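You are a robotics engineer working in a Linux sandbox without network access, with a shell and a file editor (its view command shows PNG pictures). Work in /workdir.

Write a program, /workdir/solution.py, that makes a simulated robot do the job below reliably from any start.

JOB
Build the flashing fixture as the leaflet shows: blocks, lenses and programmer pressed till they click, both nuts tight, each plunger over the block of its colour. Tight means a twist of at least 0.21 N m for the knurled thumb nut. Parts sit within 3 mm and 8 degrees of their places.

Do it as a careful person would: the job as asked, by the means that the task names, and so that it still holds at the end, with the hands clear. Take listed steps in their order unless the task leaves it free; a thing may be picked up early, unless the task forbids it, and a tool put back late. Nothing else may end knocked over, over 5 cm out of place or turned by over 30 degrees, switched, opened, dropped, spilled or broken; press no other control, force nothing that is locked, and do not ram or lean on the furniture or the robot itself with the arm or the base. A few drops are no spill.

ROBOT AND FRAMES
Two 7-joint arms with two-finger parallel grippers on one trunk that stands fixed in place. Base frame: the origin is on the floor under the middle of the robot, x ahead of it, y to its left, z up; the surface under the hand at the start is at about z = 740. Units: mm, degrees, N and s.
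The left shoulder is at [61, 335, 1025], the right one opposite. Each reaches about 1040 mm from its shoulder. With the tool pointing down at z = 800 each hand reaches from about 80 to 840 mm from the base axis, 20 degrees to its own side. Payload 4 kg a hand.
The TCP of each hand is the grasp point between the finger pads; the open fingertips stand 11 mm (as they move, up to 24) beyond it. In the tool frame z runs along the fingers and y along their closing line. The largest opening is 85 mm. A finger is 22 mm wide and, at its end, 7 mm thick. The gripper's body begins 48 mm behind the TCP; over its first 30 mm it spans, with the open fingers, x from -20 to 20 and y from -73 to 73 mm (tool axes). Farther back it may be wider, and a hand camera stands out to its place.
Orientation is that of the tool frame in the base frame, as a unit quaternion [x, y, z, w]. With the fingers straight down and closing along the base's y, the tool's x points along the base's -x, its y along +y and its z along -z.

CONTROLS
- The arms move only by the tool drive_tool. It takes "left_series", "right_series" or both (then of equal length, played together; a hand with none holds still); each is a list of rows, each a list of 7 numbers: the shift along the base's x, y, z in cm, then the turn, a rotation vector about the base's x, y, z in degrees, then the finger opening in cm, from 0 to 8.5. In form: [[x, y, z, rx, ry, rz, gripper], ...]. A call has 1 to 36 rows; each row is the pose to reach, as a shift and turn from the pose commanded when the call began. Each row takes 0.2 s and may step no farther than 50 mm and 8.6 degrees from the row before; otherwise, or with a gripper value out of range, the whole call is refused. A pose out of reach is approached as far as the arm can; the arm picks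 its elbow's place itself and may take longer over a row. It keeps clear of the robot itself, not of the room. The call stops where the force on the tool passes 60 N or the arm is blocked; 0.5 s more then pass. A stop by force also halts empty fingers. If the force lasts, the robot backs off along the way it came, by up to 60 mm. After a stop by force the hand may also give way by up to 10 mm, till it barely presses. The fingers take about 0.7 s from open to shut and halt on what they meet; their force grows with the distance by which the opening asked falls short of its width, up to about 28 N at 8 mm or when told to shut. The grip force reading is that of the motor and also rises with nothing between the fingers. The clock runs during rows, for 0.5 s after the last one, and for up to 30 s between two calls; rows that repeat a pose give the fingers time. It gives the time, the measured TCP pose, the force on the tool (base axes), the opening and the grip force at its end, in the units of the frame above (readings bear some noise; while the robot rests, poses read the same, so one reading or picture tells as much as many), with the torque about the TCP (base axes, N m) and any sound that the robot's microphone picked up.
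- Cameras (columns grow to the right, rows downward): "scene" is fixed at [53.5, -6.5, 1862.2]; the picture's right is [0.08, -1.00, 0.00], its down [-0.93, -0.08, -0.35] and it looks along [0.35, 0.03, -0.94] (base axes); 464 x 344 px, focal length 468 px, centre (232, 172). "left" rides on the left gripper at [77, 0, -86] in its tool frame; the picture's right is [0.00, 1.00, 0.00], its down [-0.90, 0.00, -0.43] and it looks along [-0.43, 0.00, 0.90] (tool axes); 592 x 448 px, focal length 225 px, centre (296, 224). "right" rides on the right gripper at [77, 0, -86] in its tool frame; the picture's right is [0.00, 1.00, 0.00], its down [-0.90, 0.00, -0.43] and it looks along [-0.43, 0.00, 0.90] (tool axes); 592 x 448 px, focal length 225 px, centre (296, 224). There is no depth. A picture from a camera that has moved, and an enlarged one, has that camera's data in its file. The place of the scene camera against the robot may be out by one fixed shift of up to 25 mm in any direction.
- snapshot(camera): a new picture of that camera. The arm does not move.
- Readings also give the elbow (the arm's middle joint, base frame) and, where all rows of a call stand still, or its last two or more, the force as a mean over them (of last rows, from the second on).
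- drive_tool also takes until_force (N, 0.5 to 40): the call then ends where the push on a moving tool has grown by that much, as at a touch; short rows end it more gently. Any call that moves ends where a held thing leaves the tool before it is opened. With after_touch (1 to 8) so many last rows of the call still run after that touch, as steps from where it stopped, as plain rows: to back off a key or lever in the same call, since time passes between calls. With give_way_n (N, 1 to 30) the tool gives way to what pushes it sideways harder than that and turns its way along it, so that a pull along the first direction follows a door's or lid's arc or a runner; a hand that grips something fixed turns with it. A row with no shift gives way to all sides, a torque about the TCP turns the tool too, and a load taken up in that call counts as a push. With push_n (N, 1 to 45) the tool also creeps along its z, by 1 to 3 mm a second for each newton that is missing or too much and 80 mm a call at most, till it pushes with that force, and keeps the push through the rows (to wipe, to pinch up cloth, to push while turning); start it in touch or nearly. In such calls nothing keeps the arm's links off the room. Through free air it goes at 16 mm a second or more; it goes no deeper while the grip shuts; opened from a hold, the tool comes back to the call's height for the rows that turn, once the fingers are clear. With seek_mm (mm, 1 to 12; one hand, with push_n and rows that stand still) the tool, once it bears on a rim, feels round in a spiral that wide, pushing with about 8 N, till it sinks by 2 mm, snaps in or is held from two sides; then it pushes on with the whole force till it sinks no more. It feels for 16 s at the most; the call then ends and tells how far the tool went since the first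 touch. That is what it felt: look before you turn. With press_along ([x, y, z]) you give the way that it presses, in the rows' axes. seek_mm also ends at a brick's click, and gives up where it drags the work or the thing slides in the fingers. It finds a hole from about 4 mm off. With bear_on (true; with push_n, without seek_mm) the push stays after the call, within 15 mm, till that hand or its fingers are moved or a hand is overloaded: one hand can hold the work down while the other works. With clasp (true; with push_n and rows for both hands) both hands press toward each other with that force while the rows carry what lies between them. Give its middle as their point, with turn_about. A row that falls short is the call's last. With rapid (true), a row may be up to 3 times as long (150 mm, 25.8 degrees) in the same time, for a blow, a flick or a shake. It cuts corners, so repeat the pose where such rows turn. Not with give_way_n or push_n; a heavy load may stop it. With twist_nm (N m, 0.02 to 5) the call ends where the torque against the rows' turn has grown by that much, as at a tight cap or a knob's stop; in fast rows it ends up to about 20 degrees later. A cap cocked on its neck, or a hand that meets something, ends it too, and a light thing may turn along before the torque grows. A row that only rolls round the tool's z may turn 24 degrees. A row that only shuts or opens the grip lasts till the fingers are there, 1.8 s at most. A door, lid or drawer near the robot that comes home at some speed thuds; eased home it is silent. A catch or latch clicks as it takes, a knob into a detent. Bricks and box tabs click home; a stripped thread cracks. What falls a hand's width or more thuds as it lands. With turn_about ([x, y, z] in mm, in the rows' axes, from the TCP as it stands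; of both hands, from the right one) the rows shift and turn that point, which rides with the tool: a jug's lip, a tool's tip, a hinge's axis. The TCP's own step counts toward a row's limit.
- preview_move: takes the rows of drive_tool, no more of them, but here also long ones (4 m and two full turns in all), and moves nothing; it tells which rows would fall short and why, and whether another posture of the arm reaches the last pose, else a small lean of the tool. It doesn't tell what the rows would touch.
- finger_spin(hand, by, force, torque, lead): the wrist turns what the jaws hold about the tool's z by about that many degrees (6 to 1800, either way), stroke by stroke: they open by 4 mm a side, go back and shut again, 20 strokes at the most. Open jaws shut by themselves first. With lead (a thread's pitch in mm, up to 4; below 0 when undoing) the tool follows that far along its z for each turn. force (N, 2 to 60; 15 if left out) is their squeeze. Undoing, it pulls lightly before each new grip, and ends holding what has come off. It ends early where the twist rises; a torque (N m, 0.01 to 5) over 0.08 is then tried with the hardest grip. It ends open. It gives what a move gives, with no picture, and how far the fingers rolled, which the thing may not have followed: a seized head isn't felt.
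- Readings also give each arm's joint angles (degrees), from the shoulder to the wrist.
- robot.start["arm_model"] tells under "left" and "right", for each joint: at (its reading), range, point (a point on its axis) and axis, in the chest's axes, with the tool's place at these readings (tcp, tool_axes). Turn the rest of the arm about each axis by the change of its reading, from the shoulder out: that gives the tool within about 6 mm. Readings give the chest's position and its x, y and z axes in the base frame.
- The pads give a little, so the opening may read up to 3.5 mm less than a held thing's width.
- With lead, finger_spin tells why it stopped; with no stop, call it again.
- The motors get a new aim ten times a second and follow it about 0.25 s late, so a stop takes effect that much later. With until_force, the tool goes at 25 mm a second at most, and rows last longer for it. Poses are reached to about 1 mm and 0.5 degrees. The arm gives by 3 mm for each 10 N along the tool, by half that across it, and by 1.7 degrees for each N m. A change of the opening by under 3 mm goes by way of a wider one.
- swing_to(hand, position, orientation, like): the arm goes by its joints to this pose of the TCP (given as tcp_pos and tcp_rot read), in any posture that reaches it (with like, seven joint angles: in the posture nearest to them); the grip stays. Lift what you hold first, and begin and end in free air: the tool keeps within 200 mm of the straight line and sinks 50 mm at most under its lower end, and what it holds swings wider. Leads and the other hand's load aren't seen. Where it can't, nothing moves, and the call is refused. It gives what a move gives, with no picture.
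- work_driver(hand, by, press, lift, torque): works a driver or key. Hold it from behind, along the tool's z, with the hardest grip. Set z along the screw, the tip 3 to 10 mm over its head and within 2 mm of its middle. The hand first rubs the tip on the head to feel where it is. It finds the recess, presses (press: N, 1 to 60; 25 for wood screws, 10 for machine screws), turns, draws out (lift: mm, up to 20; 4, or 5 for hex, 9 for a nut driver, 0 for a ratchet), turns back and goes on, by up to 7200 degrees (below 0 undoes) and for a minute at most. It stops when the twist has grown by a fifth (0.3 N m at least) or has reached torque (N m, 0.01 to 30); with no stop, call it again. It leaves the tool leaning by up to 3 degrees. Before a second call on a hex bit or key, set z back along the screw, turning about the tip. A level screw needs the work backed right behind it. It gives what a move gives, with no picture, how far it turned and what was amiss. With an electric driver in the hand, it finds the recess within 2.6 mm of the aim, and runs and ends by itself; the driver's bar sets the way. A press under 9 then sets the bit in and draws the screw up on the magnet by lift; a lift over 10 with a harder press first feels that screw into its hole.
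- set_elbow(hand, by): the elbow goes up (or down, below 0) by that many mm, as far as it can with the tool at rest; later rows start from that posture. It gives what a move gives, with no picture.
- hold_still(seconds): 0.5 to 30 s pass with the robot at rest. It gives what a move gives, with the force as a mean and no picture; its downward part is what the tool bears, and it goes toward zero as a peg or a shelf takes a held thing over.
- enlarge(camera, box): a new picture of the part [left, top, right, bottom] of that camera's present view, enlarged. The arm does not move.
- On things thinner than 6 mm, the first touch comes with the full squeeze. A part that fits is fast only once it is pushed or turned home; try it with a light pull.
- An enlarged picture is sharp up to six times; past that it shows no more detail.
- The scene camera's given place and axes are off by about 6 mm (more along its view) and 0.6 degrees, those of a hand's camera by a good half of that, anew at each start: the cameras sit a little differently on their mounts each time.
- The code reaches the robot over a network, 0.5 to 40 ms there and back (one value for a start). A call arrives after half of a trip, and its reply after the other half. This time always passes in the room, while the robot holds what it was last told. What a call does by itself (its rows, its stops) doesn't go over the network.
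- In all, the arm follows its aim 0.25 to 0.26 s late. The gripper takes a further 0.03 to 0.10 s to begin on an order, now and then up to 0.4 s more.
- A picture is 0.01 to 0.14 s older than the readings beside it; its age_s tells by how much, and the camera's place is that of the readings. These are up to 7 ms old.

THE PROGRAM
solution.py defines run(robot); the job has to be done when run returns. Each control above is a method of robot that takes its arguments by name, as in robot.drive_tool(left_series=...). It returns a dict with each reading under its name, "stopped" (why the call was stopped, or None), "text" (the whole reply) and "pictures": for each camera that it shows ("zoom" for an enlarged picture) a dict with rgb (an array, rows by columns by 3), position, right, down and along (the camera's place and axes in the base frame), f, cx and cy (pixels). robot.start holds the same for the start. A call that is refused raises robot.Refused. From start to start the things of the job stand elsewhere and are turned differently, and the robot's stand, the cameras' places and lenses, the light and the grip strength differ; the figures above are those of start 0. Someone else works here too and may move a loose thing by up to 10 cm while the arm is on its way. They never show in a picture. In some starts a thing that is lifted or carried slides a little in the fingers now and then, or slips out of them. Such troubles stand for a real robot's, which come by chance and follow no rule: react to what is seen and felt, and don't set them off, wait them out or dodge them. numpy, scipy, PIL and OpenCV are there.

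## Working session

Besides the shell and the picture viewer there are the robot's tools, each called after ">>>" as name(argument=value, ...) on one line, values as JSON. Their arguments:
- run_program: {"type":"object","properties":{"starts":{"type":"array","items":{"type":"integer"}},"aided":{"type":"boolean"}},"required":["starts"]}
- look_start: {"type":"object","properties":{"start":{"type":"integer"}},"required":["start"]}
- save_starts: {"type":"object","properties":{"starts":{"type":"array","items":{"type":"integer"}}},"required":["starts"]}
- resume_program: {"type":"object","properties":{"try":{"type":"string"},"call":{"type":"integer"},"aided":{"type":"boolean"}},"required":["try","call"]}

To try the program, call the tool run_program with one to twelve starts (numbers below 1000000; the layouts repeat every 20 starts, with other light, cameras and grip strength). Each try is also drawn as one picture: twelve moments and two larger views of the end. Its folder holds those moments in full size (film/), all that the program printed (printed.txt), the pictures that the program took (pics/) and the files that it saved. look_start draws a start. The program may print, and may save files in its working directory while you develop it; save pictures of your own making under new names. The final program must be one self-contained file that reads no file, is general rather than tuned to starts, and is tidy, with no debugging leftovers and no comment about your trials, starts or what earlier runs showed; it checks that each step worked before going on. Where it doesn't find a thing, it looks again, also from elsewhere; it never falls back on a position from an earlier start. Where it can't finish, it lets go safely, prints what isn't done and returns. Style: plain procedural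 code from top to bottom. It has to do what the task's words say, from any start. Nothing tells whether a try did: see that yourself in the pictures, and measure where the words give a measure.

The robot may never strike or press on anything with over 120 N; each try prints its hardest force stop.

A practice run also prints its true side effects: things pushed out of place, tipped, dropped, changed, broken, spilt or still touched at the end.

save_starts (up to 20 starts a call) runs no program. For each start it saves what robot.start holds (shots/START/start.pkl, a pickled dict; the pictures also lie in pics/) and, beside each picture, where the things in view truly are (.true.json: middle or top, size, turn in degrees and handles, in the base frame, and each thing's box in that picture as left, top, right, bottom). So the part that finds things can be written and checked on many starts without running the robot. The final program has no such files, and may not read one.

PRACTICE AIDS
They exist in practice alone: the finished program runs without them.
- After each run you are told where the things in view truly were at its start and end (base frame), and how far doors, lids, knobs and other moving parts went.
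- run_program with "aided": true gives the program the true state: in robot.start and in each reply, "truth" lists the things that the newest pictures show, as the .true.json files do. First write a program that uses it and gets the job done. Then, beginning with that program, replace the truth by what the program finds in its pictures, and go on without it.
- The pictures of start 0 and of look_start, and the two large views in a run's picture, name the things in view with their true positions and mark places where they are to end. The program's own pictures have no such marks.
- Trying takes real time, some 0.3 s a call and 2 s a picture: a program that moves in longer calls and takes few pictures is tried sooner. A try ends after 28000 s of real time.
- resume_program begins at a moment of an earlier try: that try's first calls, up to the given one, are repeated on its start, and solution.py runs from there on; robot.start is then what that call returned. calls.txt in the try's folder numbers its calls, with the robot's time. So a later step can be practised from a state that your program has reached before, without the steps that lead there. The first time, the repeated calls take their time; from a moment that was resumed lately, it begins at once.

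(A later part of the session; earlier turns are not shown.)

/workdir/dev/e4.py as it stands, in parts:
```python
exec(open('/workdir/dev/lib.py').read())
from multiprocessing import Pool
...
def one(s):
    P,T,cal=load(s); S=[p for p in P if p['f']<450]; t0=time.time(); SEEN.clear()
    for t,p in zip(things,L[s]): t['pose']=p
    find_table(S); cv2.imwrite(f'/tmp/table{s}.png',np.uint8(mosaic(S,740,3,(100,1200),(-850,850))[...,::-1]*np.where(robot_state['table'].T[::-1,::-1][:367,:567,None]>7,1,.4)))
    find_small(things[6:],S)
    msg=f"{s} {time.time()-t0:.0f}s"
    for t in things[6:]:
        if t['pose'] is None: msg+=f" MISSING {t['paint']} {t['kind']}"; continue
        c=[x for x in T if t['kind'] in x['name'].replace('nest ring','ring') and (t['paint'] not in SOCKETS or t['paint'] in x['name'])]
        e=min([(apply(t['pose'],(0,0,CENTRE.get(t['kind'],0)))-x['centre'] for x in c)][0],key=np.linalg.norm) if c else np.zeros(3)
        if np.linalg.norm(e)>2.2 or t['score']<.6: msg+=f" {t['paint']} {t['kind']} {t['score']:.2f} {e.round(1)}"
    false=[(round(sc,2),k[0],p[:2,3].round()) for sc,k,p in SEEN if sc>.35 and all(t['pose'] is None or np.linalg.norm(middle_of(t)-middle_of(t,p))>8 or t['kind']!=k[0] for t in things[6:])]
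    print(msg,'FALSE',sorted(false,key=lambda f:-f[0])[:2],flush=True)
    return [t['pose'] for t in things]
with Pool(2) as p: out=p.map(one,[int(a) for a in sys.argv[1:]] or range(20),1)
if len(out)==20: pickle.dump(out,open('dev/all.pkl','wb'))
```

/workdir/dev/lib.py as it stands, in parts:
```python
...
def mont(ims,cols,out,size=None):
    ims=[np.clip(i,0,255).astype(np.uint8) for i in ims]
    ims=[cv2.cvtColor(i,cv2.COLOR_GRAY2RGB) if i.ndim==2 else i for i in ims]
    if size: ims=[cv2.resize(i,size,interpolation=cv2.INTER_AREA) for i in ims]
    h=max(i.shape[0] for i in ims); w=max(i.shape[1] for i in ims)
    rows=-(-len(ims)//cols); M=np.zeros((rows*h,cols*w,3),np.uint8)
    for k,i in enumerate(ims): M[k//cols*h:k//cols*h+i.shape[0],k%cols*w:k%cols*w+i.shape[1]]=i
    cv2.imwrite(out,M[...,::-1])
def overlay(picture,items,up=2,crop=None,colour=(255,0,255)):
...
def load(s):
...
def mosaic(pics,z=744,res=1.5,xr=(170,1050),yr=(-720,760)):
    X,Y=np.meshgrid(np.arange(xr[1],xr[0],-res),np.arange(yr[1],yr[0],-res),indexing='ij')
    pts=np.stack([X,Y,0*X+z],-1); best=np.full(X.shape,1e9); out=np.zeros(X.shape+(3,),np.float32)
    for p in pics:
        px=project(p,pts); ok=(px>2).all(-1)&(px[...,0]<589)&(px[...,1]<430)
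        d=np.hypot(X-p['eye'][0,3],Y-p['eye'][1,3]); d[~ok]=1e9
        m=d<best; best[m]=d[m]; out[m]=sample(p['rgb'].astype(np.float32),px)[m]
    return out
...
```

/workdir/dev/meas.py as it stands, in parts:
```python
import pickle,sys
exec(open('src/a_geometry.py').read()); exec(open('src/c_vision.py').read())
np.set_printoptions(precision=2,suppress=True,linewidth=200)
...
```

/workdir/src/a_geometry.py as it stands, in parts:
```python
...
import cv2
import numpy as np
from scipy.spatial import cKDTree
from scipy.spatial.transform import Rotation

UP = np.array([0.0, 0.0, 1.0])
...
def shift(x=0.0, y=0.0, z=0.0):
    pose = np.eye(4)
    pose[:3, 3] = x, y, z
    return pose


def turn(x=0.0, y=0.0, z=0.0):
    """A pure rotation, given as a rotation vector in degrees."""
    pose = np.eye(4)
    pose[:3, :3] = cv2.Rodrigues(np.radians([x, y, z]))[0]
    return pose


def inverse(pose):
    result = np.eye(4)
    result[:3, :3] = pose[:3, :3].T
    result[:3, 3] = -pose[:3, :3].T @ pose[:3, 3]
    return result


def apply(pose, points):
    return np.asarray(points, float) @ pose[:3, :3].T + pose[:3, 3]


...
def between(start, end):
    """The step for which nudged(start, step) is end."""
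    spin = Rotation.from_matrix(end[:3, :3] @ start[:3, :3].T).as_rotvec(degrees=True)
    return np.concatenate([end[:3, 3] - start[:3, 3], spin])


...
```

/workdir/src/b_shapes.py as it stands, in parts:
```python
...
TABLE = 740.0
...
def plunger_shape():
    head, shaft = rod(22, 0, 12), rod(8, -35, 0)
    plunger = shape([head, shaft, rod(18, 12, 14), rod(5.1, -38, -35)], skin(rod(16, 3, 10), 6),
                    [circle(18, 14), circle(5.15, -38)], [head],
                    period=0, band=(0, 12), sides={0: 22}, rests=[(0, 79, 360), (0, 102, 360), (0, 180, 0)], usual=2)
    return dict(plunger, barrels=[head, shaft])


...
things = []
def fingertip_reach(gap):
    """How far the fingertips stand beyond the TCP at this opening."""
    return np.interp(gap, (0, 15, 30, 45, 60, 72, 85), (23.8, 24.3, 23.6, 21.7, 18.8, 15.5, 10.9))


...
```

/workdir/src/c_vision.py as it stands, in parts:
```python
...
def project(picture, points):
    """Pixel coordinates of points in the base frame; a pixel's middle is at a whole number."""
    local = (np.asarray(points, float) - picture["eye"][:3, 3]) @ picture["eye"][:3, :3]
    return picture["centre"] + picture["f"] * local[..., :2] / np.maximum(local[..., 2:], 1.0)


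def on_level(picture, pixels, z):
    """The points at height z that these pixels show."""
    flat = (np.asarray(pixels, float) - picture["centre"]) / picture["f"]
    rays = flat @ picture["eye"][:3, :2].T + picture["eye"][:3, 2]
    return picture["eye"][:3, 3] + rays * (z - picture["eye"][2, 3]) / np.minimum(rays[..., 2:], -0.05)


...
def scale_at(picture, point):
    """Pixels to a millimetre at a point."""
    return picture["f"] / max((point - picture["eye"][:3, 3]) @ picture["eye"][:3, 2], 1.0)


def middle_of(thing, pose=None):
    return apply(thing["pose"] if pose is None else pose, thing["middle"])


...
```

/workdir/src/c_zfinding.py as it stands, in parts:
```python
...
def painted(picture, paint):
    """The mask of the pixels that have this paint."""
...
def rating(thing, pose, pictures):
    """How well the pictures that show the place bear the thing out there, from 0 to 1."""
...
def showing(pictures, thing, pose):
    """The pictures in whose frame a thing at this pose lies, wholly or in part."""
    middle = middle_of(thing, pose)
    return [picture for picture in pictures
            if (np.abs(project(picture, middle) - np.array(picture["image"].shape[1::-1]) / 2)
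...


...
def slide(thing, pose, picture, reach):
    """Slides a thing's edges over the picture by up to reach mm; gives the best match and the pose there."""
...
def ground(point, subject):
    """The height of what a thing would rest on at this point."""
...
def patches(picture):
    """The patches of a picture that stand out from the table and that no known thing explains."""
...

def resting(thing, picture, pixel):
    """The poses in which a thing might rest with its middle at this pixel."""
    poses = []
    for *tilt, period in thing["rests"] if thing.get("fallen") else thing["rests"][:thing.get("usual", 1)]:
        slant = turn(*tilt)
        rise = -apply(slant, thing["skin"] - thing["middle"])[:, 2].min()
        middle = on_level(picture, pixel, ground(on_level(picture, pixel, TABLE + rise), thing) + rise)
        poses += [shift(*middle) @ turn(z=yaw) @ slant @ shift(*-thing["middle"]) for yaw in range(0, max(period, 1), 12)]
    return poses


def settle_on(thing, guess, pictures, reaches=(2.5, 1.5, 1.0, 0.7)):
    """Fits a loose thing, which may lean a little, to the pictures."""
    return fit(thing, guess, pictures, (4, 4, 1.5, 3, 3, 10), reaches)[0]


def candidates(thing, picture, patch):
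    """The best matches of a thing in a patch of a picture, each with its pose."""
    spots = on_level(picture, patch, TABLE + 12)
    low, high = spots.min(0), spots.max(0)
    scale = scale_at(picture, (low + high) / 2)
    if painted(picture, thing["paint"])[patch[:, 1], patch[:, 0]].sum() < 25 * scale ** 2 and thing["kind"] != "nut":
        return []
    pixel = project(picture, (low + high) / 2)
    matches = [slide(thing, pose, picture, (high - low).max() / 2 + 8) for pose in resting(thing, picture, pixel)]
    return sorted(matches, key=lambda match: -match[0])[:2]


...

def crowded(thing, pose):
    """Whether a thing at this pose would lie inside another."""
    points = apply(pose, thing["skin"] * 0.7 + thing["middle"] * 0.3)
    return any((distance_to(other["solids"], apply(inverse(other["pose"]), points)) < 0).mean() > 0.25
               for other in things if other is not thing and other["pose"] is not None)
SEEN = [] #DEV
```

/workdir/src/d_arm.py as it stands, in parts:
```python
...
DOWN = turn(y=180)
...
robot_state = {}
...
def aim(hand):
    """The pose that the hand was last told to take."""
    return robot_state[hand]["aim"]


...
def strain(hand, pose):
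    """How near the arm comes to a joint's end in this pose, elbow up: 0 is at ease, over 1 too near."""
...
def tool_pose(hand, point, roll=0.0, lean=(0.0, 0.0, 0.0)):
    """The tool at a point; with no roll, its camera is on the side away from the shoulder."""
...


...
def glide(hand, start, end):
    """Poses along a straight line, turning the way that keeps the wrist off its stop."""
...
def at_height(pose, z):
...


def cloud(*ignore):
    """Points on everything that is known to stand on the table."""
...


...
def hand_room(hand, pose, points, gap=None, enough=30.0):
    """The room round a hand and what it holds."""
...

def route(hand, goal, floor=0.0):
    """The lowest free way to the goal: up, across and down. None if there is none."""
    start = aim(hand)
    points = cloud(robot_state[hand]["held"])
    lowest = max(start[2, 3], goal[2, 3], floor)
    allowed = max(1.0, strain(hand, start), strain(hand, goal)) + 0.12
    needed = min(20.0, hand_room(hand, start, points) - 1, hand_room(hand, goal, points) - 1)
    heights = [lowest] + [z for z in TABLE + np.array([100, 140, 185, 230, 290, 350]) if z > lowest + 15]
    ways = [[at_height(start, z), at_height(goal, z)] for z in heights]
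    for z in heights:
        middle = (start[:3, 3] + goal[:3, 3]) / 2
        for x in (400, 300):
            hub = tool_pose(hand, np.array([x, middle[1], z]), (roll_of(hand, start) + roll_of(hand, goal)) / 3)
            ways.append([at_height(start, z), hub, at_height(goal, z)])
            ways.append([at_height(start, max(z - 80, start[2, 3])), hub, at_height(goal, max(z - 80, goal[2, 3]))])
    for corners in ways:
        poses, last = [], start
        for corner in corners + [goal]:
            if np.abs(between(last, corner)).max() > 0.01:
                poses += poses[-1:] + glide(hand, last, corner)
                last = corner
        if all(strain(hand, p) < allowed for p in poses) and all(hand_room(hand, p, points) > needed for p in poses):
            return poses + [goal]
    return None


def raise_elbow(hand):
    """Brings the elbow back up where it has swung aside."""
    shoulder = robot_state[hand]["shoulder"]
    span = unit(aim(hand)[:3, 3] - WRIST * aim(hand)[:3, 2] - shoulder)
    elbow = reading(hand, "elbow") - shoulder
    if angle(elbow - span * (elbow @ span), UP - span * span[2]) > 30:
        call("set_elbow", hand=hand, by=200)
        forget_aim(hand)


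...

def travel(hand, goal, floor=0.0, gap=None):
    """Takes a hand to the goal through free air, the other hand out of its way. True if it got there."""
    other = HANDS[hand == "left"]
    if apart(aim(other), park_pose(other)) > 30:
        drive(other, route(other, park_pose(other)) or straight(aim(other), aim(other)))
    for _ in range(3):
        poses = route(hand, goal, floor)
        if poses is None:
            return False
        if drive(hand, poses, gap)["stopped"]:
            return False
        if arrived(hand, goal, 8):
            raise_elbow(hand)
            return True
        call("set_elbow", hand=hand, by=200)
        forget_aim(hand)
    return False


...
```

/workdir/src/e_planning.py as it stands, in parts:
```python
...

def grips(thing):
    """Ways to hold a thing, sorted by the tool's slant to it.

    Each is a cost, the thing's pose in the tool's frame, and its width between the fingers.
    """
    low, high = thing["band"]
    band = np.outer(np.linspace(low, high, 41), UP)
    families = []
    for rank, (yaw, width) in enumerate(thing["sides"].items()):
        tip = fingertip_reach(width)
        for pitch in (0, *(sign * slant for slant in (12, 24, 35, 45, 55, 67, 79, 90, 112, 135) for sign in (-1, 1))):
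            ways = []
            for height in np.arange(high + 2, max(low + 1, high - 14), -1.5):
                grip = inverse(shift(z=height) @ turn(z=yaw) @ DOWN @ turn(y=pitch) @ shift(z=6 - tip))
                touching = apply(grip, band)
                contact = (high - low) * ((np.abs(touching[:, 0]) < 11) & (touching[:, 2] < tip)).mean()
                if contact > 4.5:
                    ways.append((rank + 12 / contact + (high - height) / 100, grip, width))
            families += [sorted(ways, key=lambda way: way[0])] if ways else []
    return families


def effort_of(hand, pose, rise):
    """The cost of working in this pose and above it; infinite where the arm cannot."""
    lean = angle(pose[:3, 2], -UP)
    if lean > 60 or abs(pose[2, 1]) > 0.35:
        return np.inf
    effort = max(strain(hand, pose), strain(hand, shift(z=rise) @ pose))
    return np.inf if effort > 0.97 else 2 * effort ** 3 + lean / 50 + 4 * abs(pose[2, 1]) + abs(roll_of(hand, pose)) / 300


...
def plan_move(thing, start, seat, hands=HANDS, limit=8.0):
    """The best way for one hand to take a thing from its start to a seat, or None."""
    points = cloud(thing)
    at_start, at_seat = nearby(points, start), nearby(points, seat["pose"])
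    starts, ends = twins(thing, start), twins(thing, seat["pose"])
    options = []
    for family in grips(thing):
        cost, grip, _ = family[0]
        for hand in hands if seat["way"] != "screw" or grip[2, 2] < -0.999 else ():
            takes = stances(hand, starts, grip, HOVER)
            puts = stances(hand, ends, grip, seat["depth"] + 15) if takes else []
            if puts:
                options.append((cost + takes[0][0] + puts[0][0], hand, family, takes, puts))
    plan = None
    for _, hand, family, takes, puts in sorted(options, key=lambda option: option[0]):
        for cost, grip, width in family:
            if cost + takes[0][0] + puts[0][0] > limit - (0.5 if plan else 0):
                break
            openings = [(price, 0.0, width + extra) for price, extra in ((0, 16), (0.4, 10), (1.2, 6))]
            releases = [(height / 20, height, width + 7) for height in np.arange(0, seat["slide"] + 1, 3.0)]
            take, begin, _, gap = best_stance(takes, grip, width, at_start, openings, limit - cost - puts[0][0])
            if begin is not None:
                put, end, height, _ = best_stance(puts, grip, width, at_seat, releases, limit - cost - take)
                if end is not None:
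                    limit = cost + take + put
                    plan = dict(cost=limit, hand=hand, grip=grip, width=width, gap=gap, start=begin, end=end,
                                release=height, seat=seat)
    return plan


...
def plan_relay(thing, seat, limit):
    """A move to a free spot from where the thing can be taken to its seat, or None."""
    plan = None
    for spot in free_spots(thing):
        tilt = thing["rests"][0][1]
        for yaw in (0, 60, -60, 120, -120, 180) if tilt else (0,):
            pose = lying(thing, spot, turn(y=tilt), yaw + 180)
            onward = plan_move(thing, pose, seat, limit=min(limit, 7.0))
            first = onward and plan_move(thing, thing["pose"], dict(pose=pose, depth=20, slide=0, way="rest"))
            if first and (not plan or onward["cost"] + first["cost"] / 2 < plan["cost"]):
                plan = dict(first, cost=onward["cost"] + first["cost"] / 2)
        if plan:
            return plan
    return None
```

View /workdir/a.png

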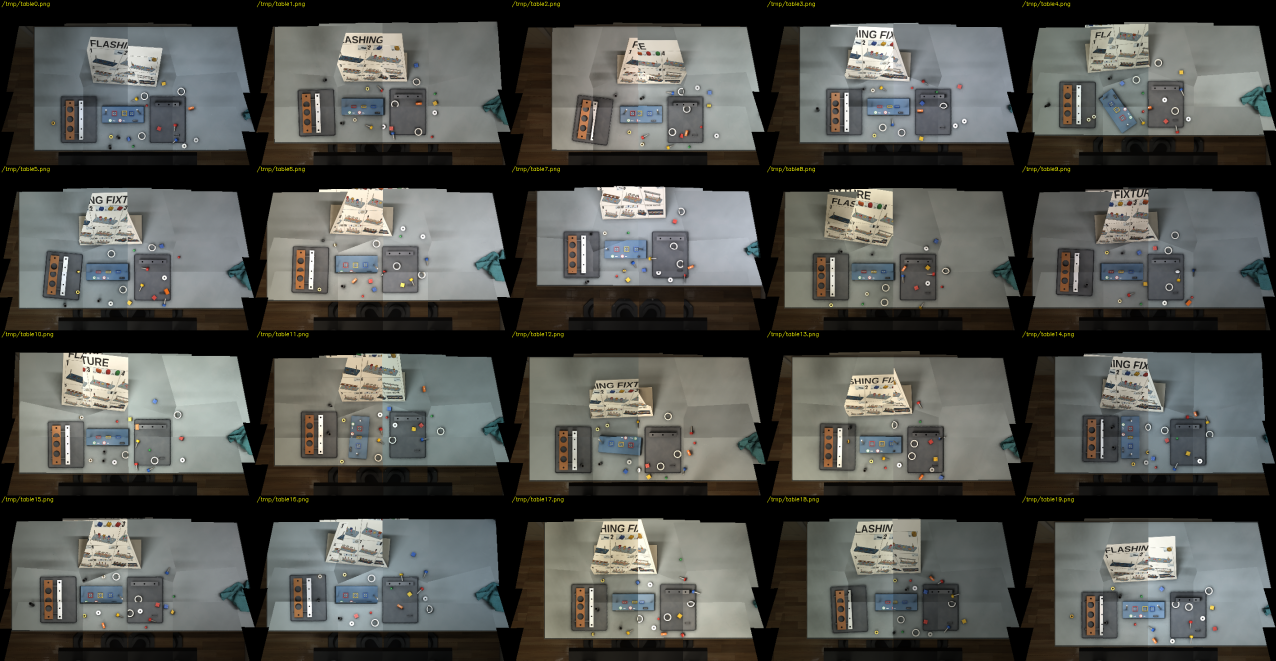

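```bash
cd /workdir; cat > dev/v2.py <<'EOF'
# crops of survey pictures round given places: args start:x,y
exec(open('/workdir/dev/lib.py').read())
A=pickle.load(open('dev/all.pkl','rb')); ims=[]
for a in sys.argv[1:]:
    s,xy=a.split(':'); s=int(s); P,T,cal=load(s)
    for t,p in zip(things,A[s]): t['pose']=p
    c=np.array([*map(float,xy.split(',')),750]) if ',' in xy else np.array([x for x in T if xy.replace('_',' ') in x['name']][0]['centre'])
    print(a,c,[(x['name'],x.get('tilt'),x['centre']) for x in T if np.linalg.norm(x['centre']-c)<15])
    p=min([p for p in P if p['f']<450 and (abs(project(p,c)-(296,224))<(270,200)).all()],key=lambda p:np.linalg.norm(p['eye'][:2,3]-c[:2]))
    im=overlay(p,[(t,t['pose']) for t in things[6:] if t['pose'] is not None and np.linalg.norm(middle_of(t)-c)<90],3)
    ims.append(cv2.putText(cv2.getRectSubPix(im,(300,300),tuple(map(float,project(p,c)*3))),a,(3,14),0,.5,(255,255,0)))
mont(ims,4,'a.png')
EOF
python3 dev/v2.py 5:280,-190 9:240,-330 10:330,-100 7:red_plunger 10:red_plunger 17:blue_plunger 0:blue_plunger 4:blue_plunger 6:red_plunger 13:blue_plunger 14:red_plunger 14:yellow_plunger 18:red_plunger 18:yellow_plunger 18:561,-213 2:355,-423
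```

```text
5:280,-190 [ 280. -190.  750.] []
9:240,-330 [ 240. -330.  750.] []
10:330,-100 [ 330. -100.  750.] []
7:red_plunger [ 443. -312.  757.] [('red plunger', 95, [443.0, -312.0, 757.0])]
10:red_plunger [293. -64. 757.] [('red plunger', 95, [293.0, -64.0, 757.0])]
17:blue_plunger [ 557. -390.  757.] [('blue plunger', 94, [557.0, -390.0, 757.0])]
0:blue_plunger [ 260. -315.  756.] [('blue plunger', 92, [260.0, -315.0, 756.0])]
4:blue_plunger [ 588. -223.  755.] [('blue plunger', 92, [588.0, -223.0, 755.0])]
6:red_plunger [480.  -3. 756.] [('red plunger', 92, [480.0, -3.0, 756.0])]
13:blue_plunger [ 485. -328.  756.] [('blue plunger', 92, [485.0, -328.0, 756.0])]
14:red_plunger [ 620. -275.  748.] [('red plunger', 79, [620.0, -275.0, 748.0])]
14:yellow_plunger [ 606. -392.  748.] [('yellow plunger', 79, [606.0, -392.0, 748.0])]
18:red_plunger [ 617. -313.  754.] [('red plunger', 98, [617.0, -313.0, 754.0])]
18:yellow_plunger [ 539. -417.  756.] [('yellow plunger', 91, [539.0, -417.0, 756.0])]
18:561,-213 [ 561. -213.  750.] []
2:355,-423 [ 355. -423.  750.] []
```

View /workdir/a.png

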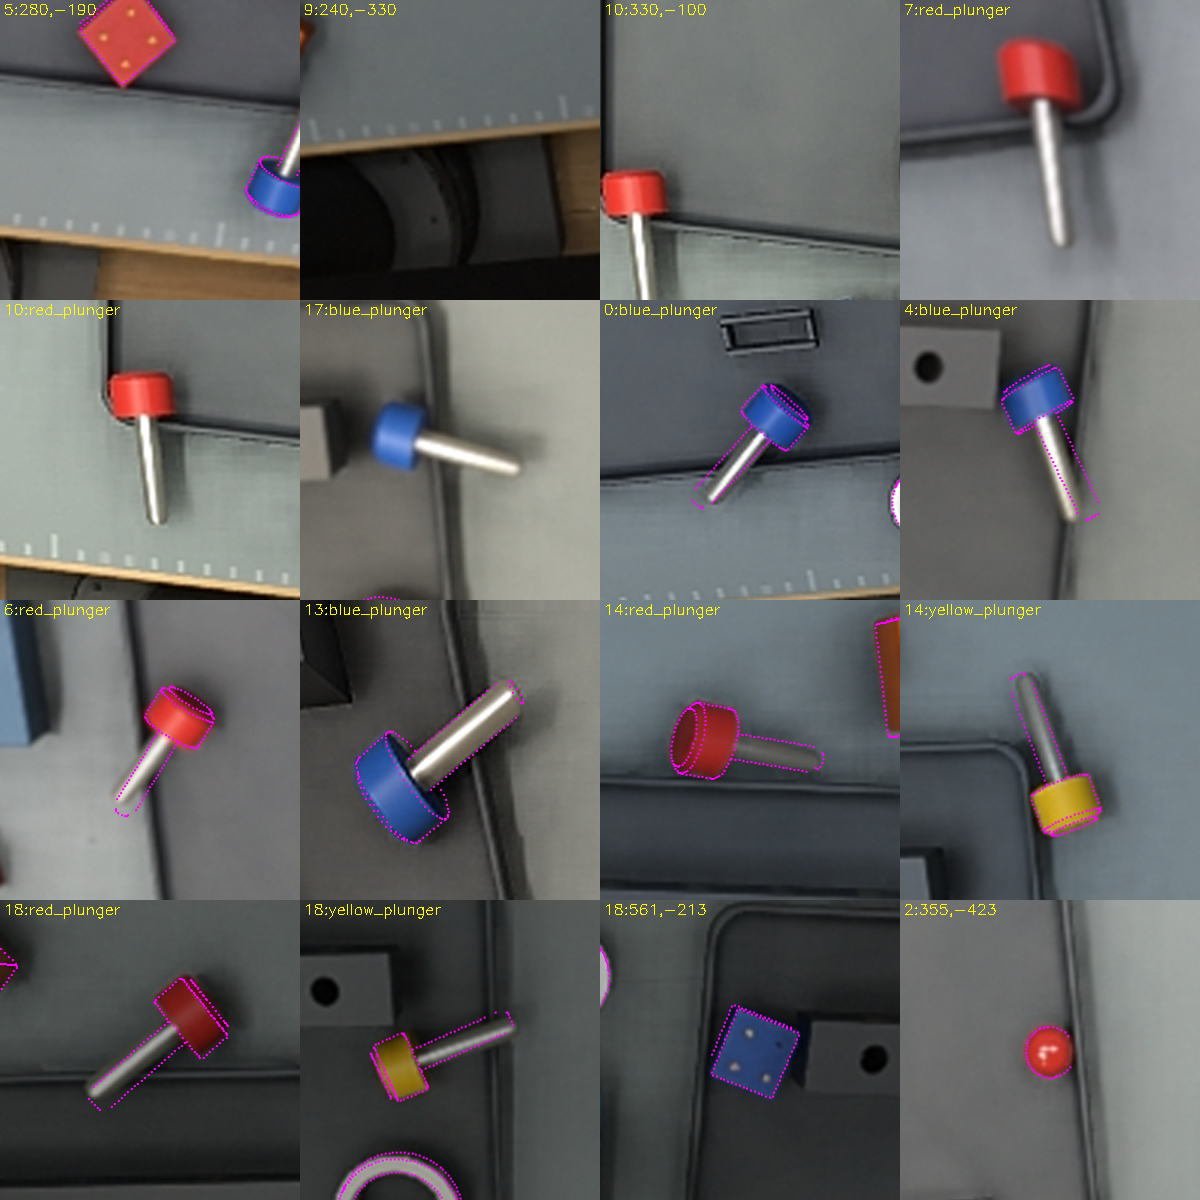

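```bash
cd /workdir; python3 - <<'EOF'
s=open('src/b_shapes.py').read()
s=s.replace("rests=[(0, 79, 360), (0, 102, 360), (0, 180, 0)], usual=2)","rests=[(0, 79, 360), (0, 95, 360), (0, 180, 0)], usual=2)")
open('src/b_shapes.py','w').write(s)
s=open('src/c_zfinding.py').read()
a=s.index('def resting'); b=s.index('def settle_on')
s=s[:a]+'''def resting(thing, picture, pixel, any_way):
    """The poses in which a thing might rest with its middle at this pixel."""
    poses = []
    for *tilt, period in thing["rests"] if any_way else thing["rests"][:thing.get("usual", 1)]:
        points = apply(turn(*tilt), thing["skin"] - thing["middle"])
        foot = points[points[:, 2] < points[:, 2].min() + 0.2].mean(0)
        for yaw in range(0, max(period, 1), 12):
            level = ground(on_level(picture, pixel, TABLE - foot[2]) + apply(turn(z=yaw), foot), thing)
            poses.append(shift(*on_level(picture, pixel, level - foot[2])) @ turn(z=yaw) @ turn(*tilt) @ shift(*-thing["middle"]))
    return poses


'''+s[b:]
a=s.index('def candidates'); b=s.index('def crowded')
s=s[:a]+'''def candidates(thing, picture, patch, any_way):
    """The best matches of a thing in a patch of a picture, each with its pose."""
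    spots = on_level(picture, patch, TABLE + 12)
    low, high = spots.min(0), spots.max(0)
    scale = scale_at(picture, (low + high) / 2)
    if painted(picture, thing["paint"])[patch[:, 1], patch[:, 0]].sum() < 25 * scale ** 2 and thing["kind"] != "nut":
        return []
    pixel = project(picture, (low + high) / 2)
    reach = (high - low).max() / 2 + thing["radius"] / 2
    matches = [slide(thing, pose, picture, reach) for pose in resting(thing, picture, pixel, any_way)]
    return sorted(matches, key=lambda match: -match[0])[:6 if any_way else 3]


def find_small(wanted, pictures, any_way=False, least=0.42):
    """Looks for small things in the pictures and notes the poses of those that it finds."""
    for _ in range(3):
        missing = [thing for thing in wanted if thing["pose"] is None]
        sorts = {(thing["kind"], thing["paint"]): thing for thing in missing}
        sightings = []
        for picture in pictures if missing else ():
            for patch in patches(picture):
                for sort, thing in sorts.items():
                    for match, guess in candidates(thing, picture, patch, any_way):
                        if match > 0.15 and rating(thing, guess, [picture]) > 0.1:
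                            views = showing(pictures, thing, guess)
                            pose = settle_on(thing, guess, views)
                            sightings.append((rating(thing, pose, views), sort, pose))
        for score, sort, pose in sorted(sightings, key=lambda sighting: -sighting[0]):
            thing = next((t for t in missing if t["pose"] is None and (t["kind"], t["paint"]) == sort), None)
            SEEN.append((score, sort, pose)) #DEV
            if score > least and thing and not crowded(thing, pose):
                thing["pose"], thing["score"] = pose, score
        if all(thing["pose"] is None for thing in missing):
            break


def unexplained(thing, pictures):
    """The places where the pictures show something unknown, those with most of the thing's paint first."""
    places = []
    for picture in pictures:
        for patch in patches(picture):
            place = on_level(picture, patch.mean(0), TABLE + 10)
            area = painted(picture, thing["paint"])[patch[:, 1], patch[:, 0]].sum() / scale_at(picture, place) ** 2
            same = next((other for other in places if np.linalg.norm(other[1] - place) < 30), None)
            if same:
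                same[0] += min(area, 300)
            elif area > 25:
                places.append([min(area, 300), place])
    return [place for _, place in sorted(places, key=lambda item: -item[0])]


'''+s[b:]
open('src/c_zfinding.py','w').write(s)

s=open('src/e_planning.py').read()
a=s.index('def grips'); b=s.index('def effort_of')
s=s[:a]+'''def grips(thing):
    """Ways to hold a thing, in families of like slant.

    Each is a cost, the thing's pose in the tool's frame, and its width between the fingers.
    """
    low, high = thing["band"]
    band = np.outer(np.linspace(low, high, 41), UP)
    families = []
    for rank, (yaw, width) in enumerate(thing["sides"].items()):
        tip = fingertip_reach(width)
        for pitch in (0, *(sign * slant for slant in (12, 24, 35, 45, 55, 67, 79, 90, 112, 135) for sign in (-1, 1))):
            ways = []
            for price, aside, bite in ((0, 0, 6), (1.5, -6.5, 6), (1.5, 6.5, 6)) + ((2, 0, 3),) * (abs(pitch) > 50):
                for height in np.arange(high + 2, max(low + 1, high - 14), -1.5):
                    grip = inverse(shift(z=height) @ turn(z=yaw) @ DOWN @ turn(y=pitch) @ shift(aside, 0, bite - tip))
                    touching = apply(grip, band)
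                    contact = (high - low) * ((np.abs(touching[:, 0]) < 10.5) & (touching[:, 2] < tip)).mean()
                    if contact > 4:
                        ways.append((rank + price + 12 / contact + abs(touching[20, 0]) / 30, grip, width))
            families += [sorted(ways, key=lambda way: way[0])] if ways else []
    return families


'''+s[b:]
s=s.replace("if lean > 60 or abs(pose[2, 1]) > 0.35:","if lean > 60 or abs(pose[2, 1]) > 0.55:")
s=s.replace('''            openings = [(price, 0.0, width + extra) for price, extra in ((0, 16), (0.4, 10), (1.2, 6))]
''','''            if seat["way"] == "screw" and abs(grip[0, 3]) > 0.1:
                continue
            openings = [(price, 0.0, width + extra) for price, extra in ((0, 16), (0.4, 10), (1.2, 6), (2, 4))]
''')
s=s.replace('dict(pose=pose, depth=20, slide=0, way="rest"))','dict(pose=pose, depth=20, slide=0, way="rest"), limit=14)')
open('src/e_planning.py','w').write(s)

s=open('src/d_arm.py').read()
a=s.index('def route'); b=s.index('def raise_elbow')
s=s[:a]+'''def ways_between(hand, start, goal):
    """Corners for a way from one pose to another: low and direct ones first, then ones by a pose drawn at random."""
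    low, high = sorted((start[2, 3], goal[2, 3]))
    for z in [high] + [z for z in TABLE + np.array([100, 140, 185, 230, 290, 350]) if z > low + 15]:
        yield [at_height(start, z), at_height(goal, z)]
        if z < high:
            yield [at_height(pose, max(z, pose[2, 3])) for pose in (start, goal)]
    chance = np.random.default_rng(0)
    for _ in range(400):
        point = (start[:3, 3] + goal[:3, 3]) / 2 + chance.normal(0, 130, 3)
        hub = tool_pose(hand, np.array([*point[:2], TABLE + chance.uniform(130, 330)]), chance.uniform(-70, 70))
        yield [shift(z=chance.uniform(0, max(hub[2, 3] - start[2, 3], 0))) @ start, hub,
               shift(z=chance.uniform(0, max(hub[2, 3] - goal[2, 3], 0))) @ goal]


def route(hand, goal):
    """The poses of a free way to the goal that the arm can follow. None if there is none."""
    start = aim(hand)
    points = cloud(robot_state[hand]["held"])
    allowed = max(1.0, strain(hand, start), strain(hand, goal)) + 0.08
    needed = min(20.0, hand_room(hand, start, points) - 2, hand_room(hand, goal, points) - 2)
    for corners in ways_between(hand, start, goal):
        if any(strain(hand, corner) > allowed for corner in corners):
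            continue
        poses, last = [], start
        for corner in corners + [goal]:
            if np.abs(between(last, corner)).max() > 0.01:
                poses += poses[-1:] + glide(hand, last, corner)
                last = corner
        if all(strain(hand, p) < allowed for p in poses) and all(hand_room(hand, p, points) > needed for p in poses):
            return poses + [goal]
    return None


'''+s[b:]
s=s.replace("def travel(hand, goal, floor=0.0, gap=None):","def travel(hand, goal, gap=None):").replace("route(hand, goal, floor)","route(hand, goal)")
open('src/d_arm.py','w').write(s)
s=open('src/a_geometry.py').read()
s=s.replace('''def inverse(pose):
    result = np.eye(4)
    result[:3, :3] = pose[:3, :3].T
    result[:3, 3] = -pose[:3, :3].T @ pose[:3, 3]
    return result


''','').replace("import numpy as np\n","import numpy as np\nfrom numpy.linalg import inv as inverse\n")
open('src/a_geometry.py','w').write(s)
s=open('dev/e4.py').read()
s=s.replace("; cv2.imwrite(f'/tmp/table{s}.png',np.uint8(mosaic(S,740,3,(100,1200),(-850,850))[...,::-1]*np.where(robot_state['table'].T[::-1,::-1][:367,:567,None]>7,1,.4)))","")
s=s.replace("""msg+=f" MISSING {t['paint']} {t['kind']}"; continue""","""msg+=f" MISSING {t['paint']} {t['kind']} {np.round(unexplained(t,S)[:3]).tolist()}"; continue""")
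s=s.replace("'FALSE',sorted(false,key=lambda f:-f[0])[:2],","")
open('dev/e4.py','w').write(s)
EOF
export OMP_NUM_THREADS=1 OPENBLAS_NUM_THREADS=1; timeout 570 python3 dev/e4.py | sed -E 's/np.float[0-9]+//g; s/array//g; s/ +/ /g' | cut -c1-330
```

```text
0 14s
1 17s red plunger 0.64 [ 1.8 -2.1 0.7] blue plunger 0.42 [ 3. -4.2 -4.1]
2 12s
3 17s
4 14s
5 15s MISSING orange programmer [[362.0, -258.0, 750.0]] yellow plunger 0.52 [1.2 1.7 0.8] blue plunger 0.61 [-1.2 1.5 -1.4] white nut 0.58 [-0.8 0.3 0.7]
6 17s red plunger 0.57 [-1. -1.6 0.6] yellow plunger 0.56 [ 0.5 -1.1 0.8] white ring 0.51 [ 1. -1.1 -0.5]
7 12s red plunger 0.57 [-0.5 -0.4 0.2] yellow plunger 0.51 [-0.7 3.1 -9.6] white ring 0.60 [ 0.2 -0.2 -0.3] white ring 0.58 [-0.1 1.1 0. ]
8 13s red plunger 0.63 [2.3 0. 1. ] yellow plunger 0.56 [ 0.2 -0.1 -0.6] blue plunger 0.53 [-0.1 2. 0.6]
9 17s MISSING orange programmer [[283.0, -270.0, 750.0]]
10 16s MISSING orange programmer [[556.0, -66.0, 750.0]] red plunger 0.58 [-0.3 2.7 0.1] yellow plunger 0.58 [0.4 1.7 0.8]
11 14s
12 14s yellow plunger 0.55 [-0.8 2.1 0.4]
13 16s yellow plunger 0.57 [-0.9 0.6 1.1]
14 14s red plunger 0.59 [ 0.7 -0. 0.9] yellow plunger 0.58 [-0.3 1.7 0.4] blue plunger 0.66 [-0.8 1.1 -2.5]
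15 18s
16 16s yellow plunger 0.51 [ 0.2 -0.5 -5.9]
17 16s red plunger 0.57 [-0.6 0.5 0.3] MISSING blue plunger [[571.0, -317.0, 750.0]]
18 14s red plunger 0.50 [ 0.9 0.5 -0.7] yellow plunger 0.54 [-1.2 -0.4 0.6] blue plunger 0.56 [0.1 2.4 0.6]
19 12s blue plunger 0.74 [ 1.7 -1.5 0.3]
```

```bash
cd /workdir; ls; wc -l src/*.py dev/*.py; cat build.py
```

```text
a.png
b.png
build.py
dev
m.py
pics
runs
shots
solution.py
src
start0
   140 src/a_geometry.py
   155 src/b_shapes.py
   147 src/c_vision.py
   291 src/c_zfinding.py
   334 src/d_arm.py
   153 src/e_planning.py
   314 src/f_work.py
    41 dev/cal0.py
    15 dev/cal1.py
    48 dev/cal2.py
    65 dev/dims.py
    12 dev/e1.py
    17 dev/e2.py
    25 dev/e3.py
    21 dev/e4.py
    36 dev/e5.py
    44 dev/hooks.py
     6 dev/known.py
    61 dev/lib.py
    27 dev/m1.py
    59 dev/meas.py
    25 dev/p1.py
    39 dev/p2.py
    45 dev/refine.py
    34 dev/t_1.py
    13 dev/t_2.py
    22 dev/t_close.py
    18 dev/t_survey.py
     9 dev/v1.py
    12 dev/v2.py
    43 dev/x0.py
  2271 total
import sys,glob,re
src=''.join(open(f).read() for f in sorted(glob.glob('src/*.py')))
if 'final' in sys.argv:
    src=''.join(l for l in src.splitlines(True) if not l.rstrip().endswith('#DEV'))
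else:
    src+=open('dev/hooks.py').read()
    for f in sys.argv[1:]: src+='\n'+open(f).read()
open('solution.py','w').write(src)
```

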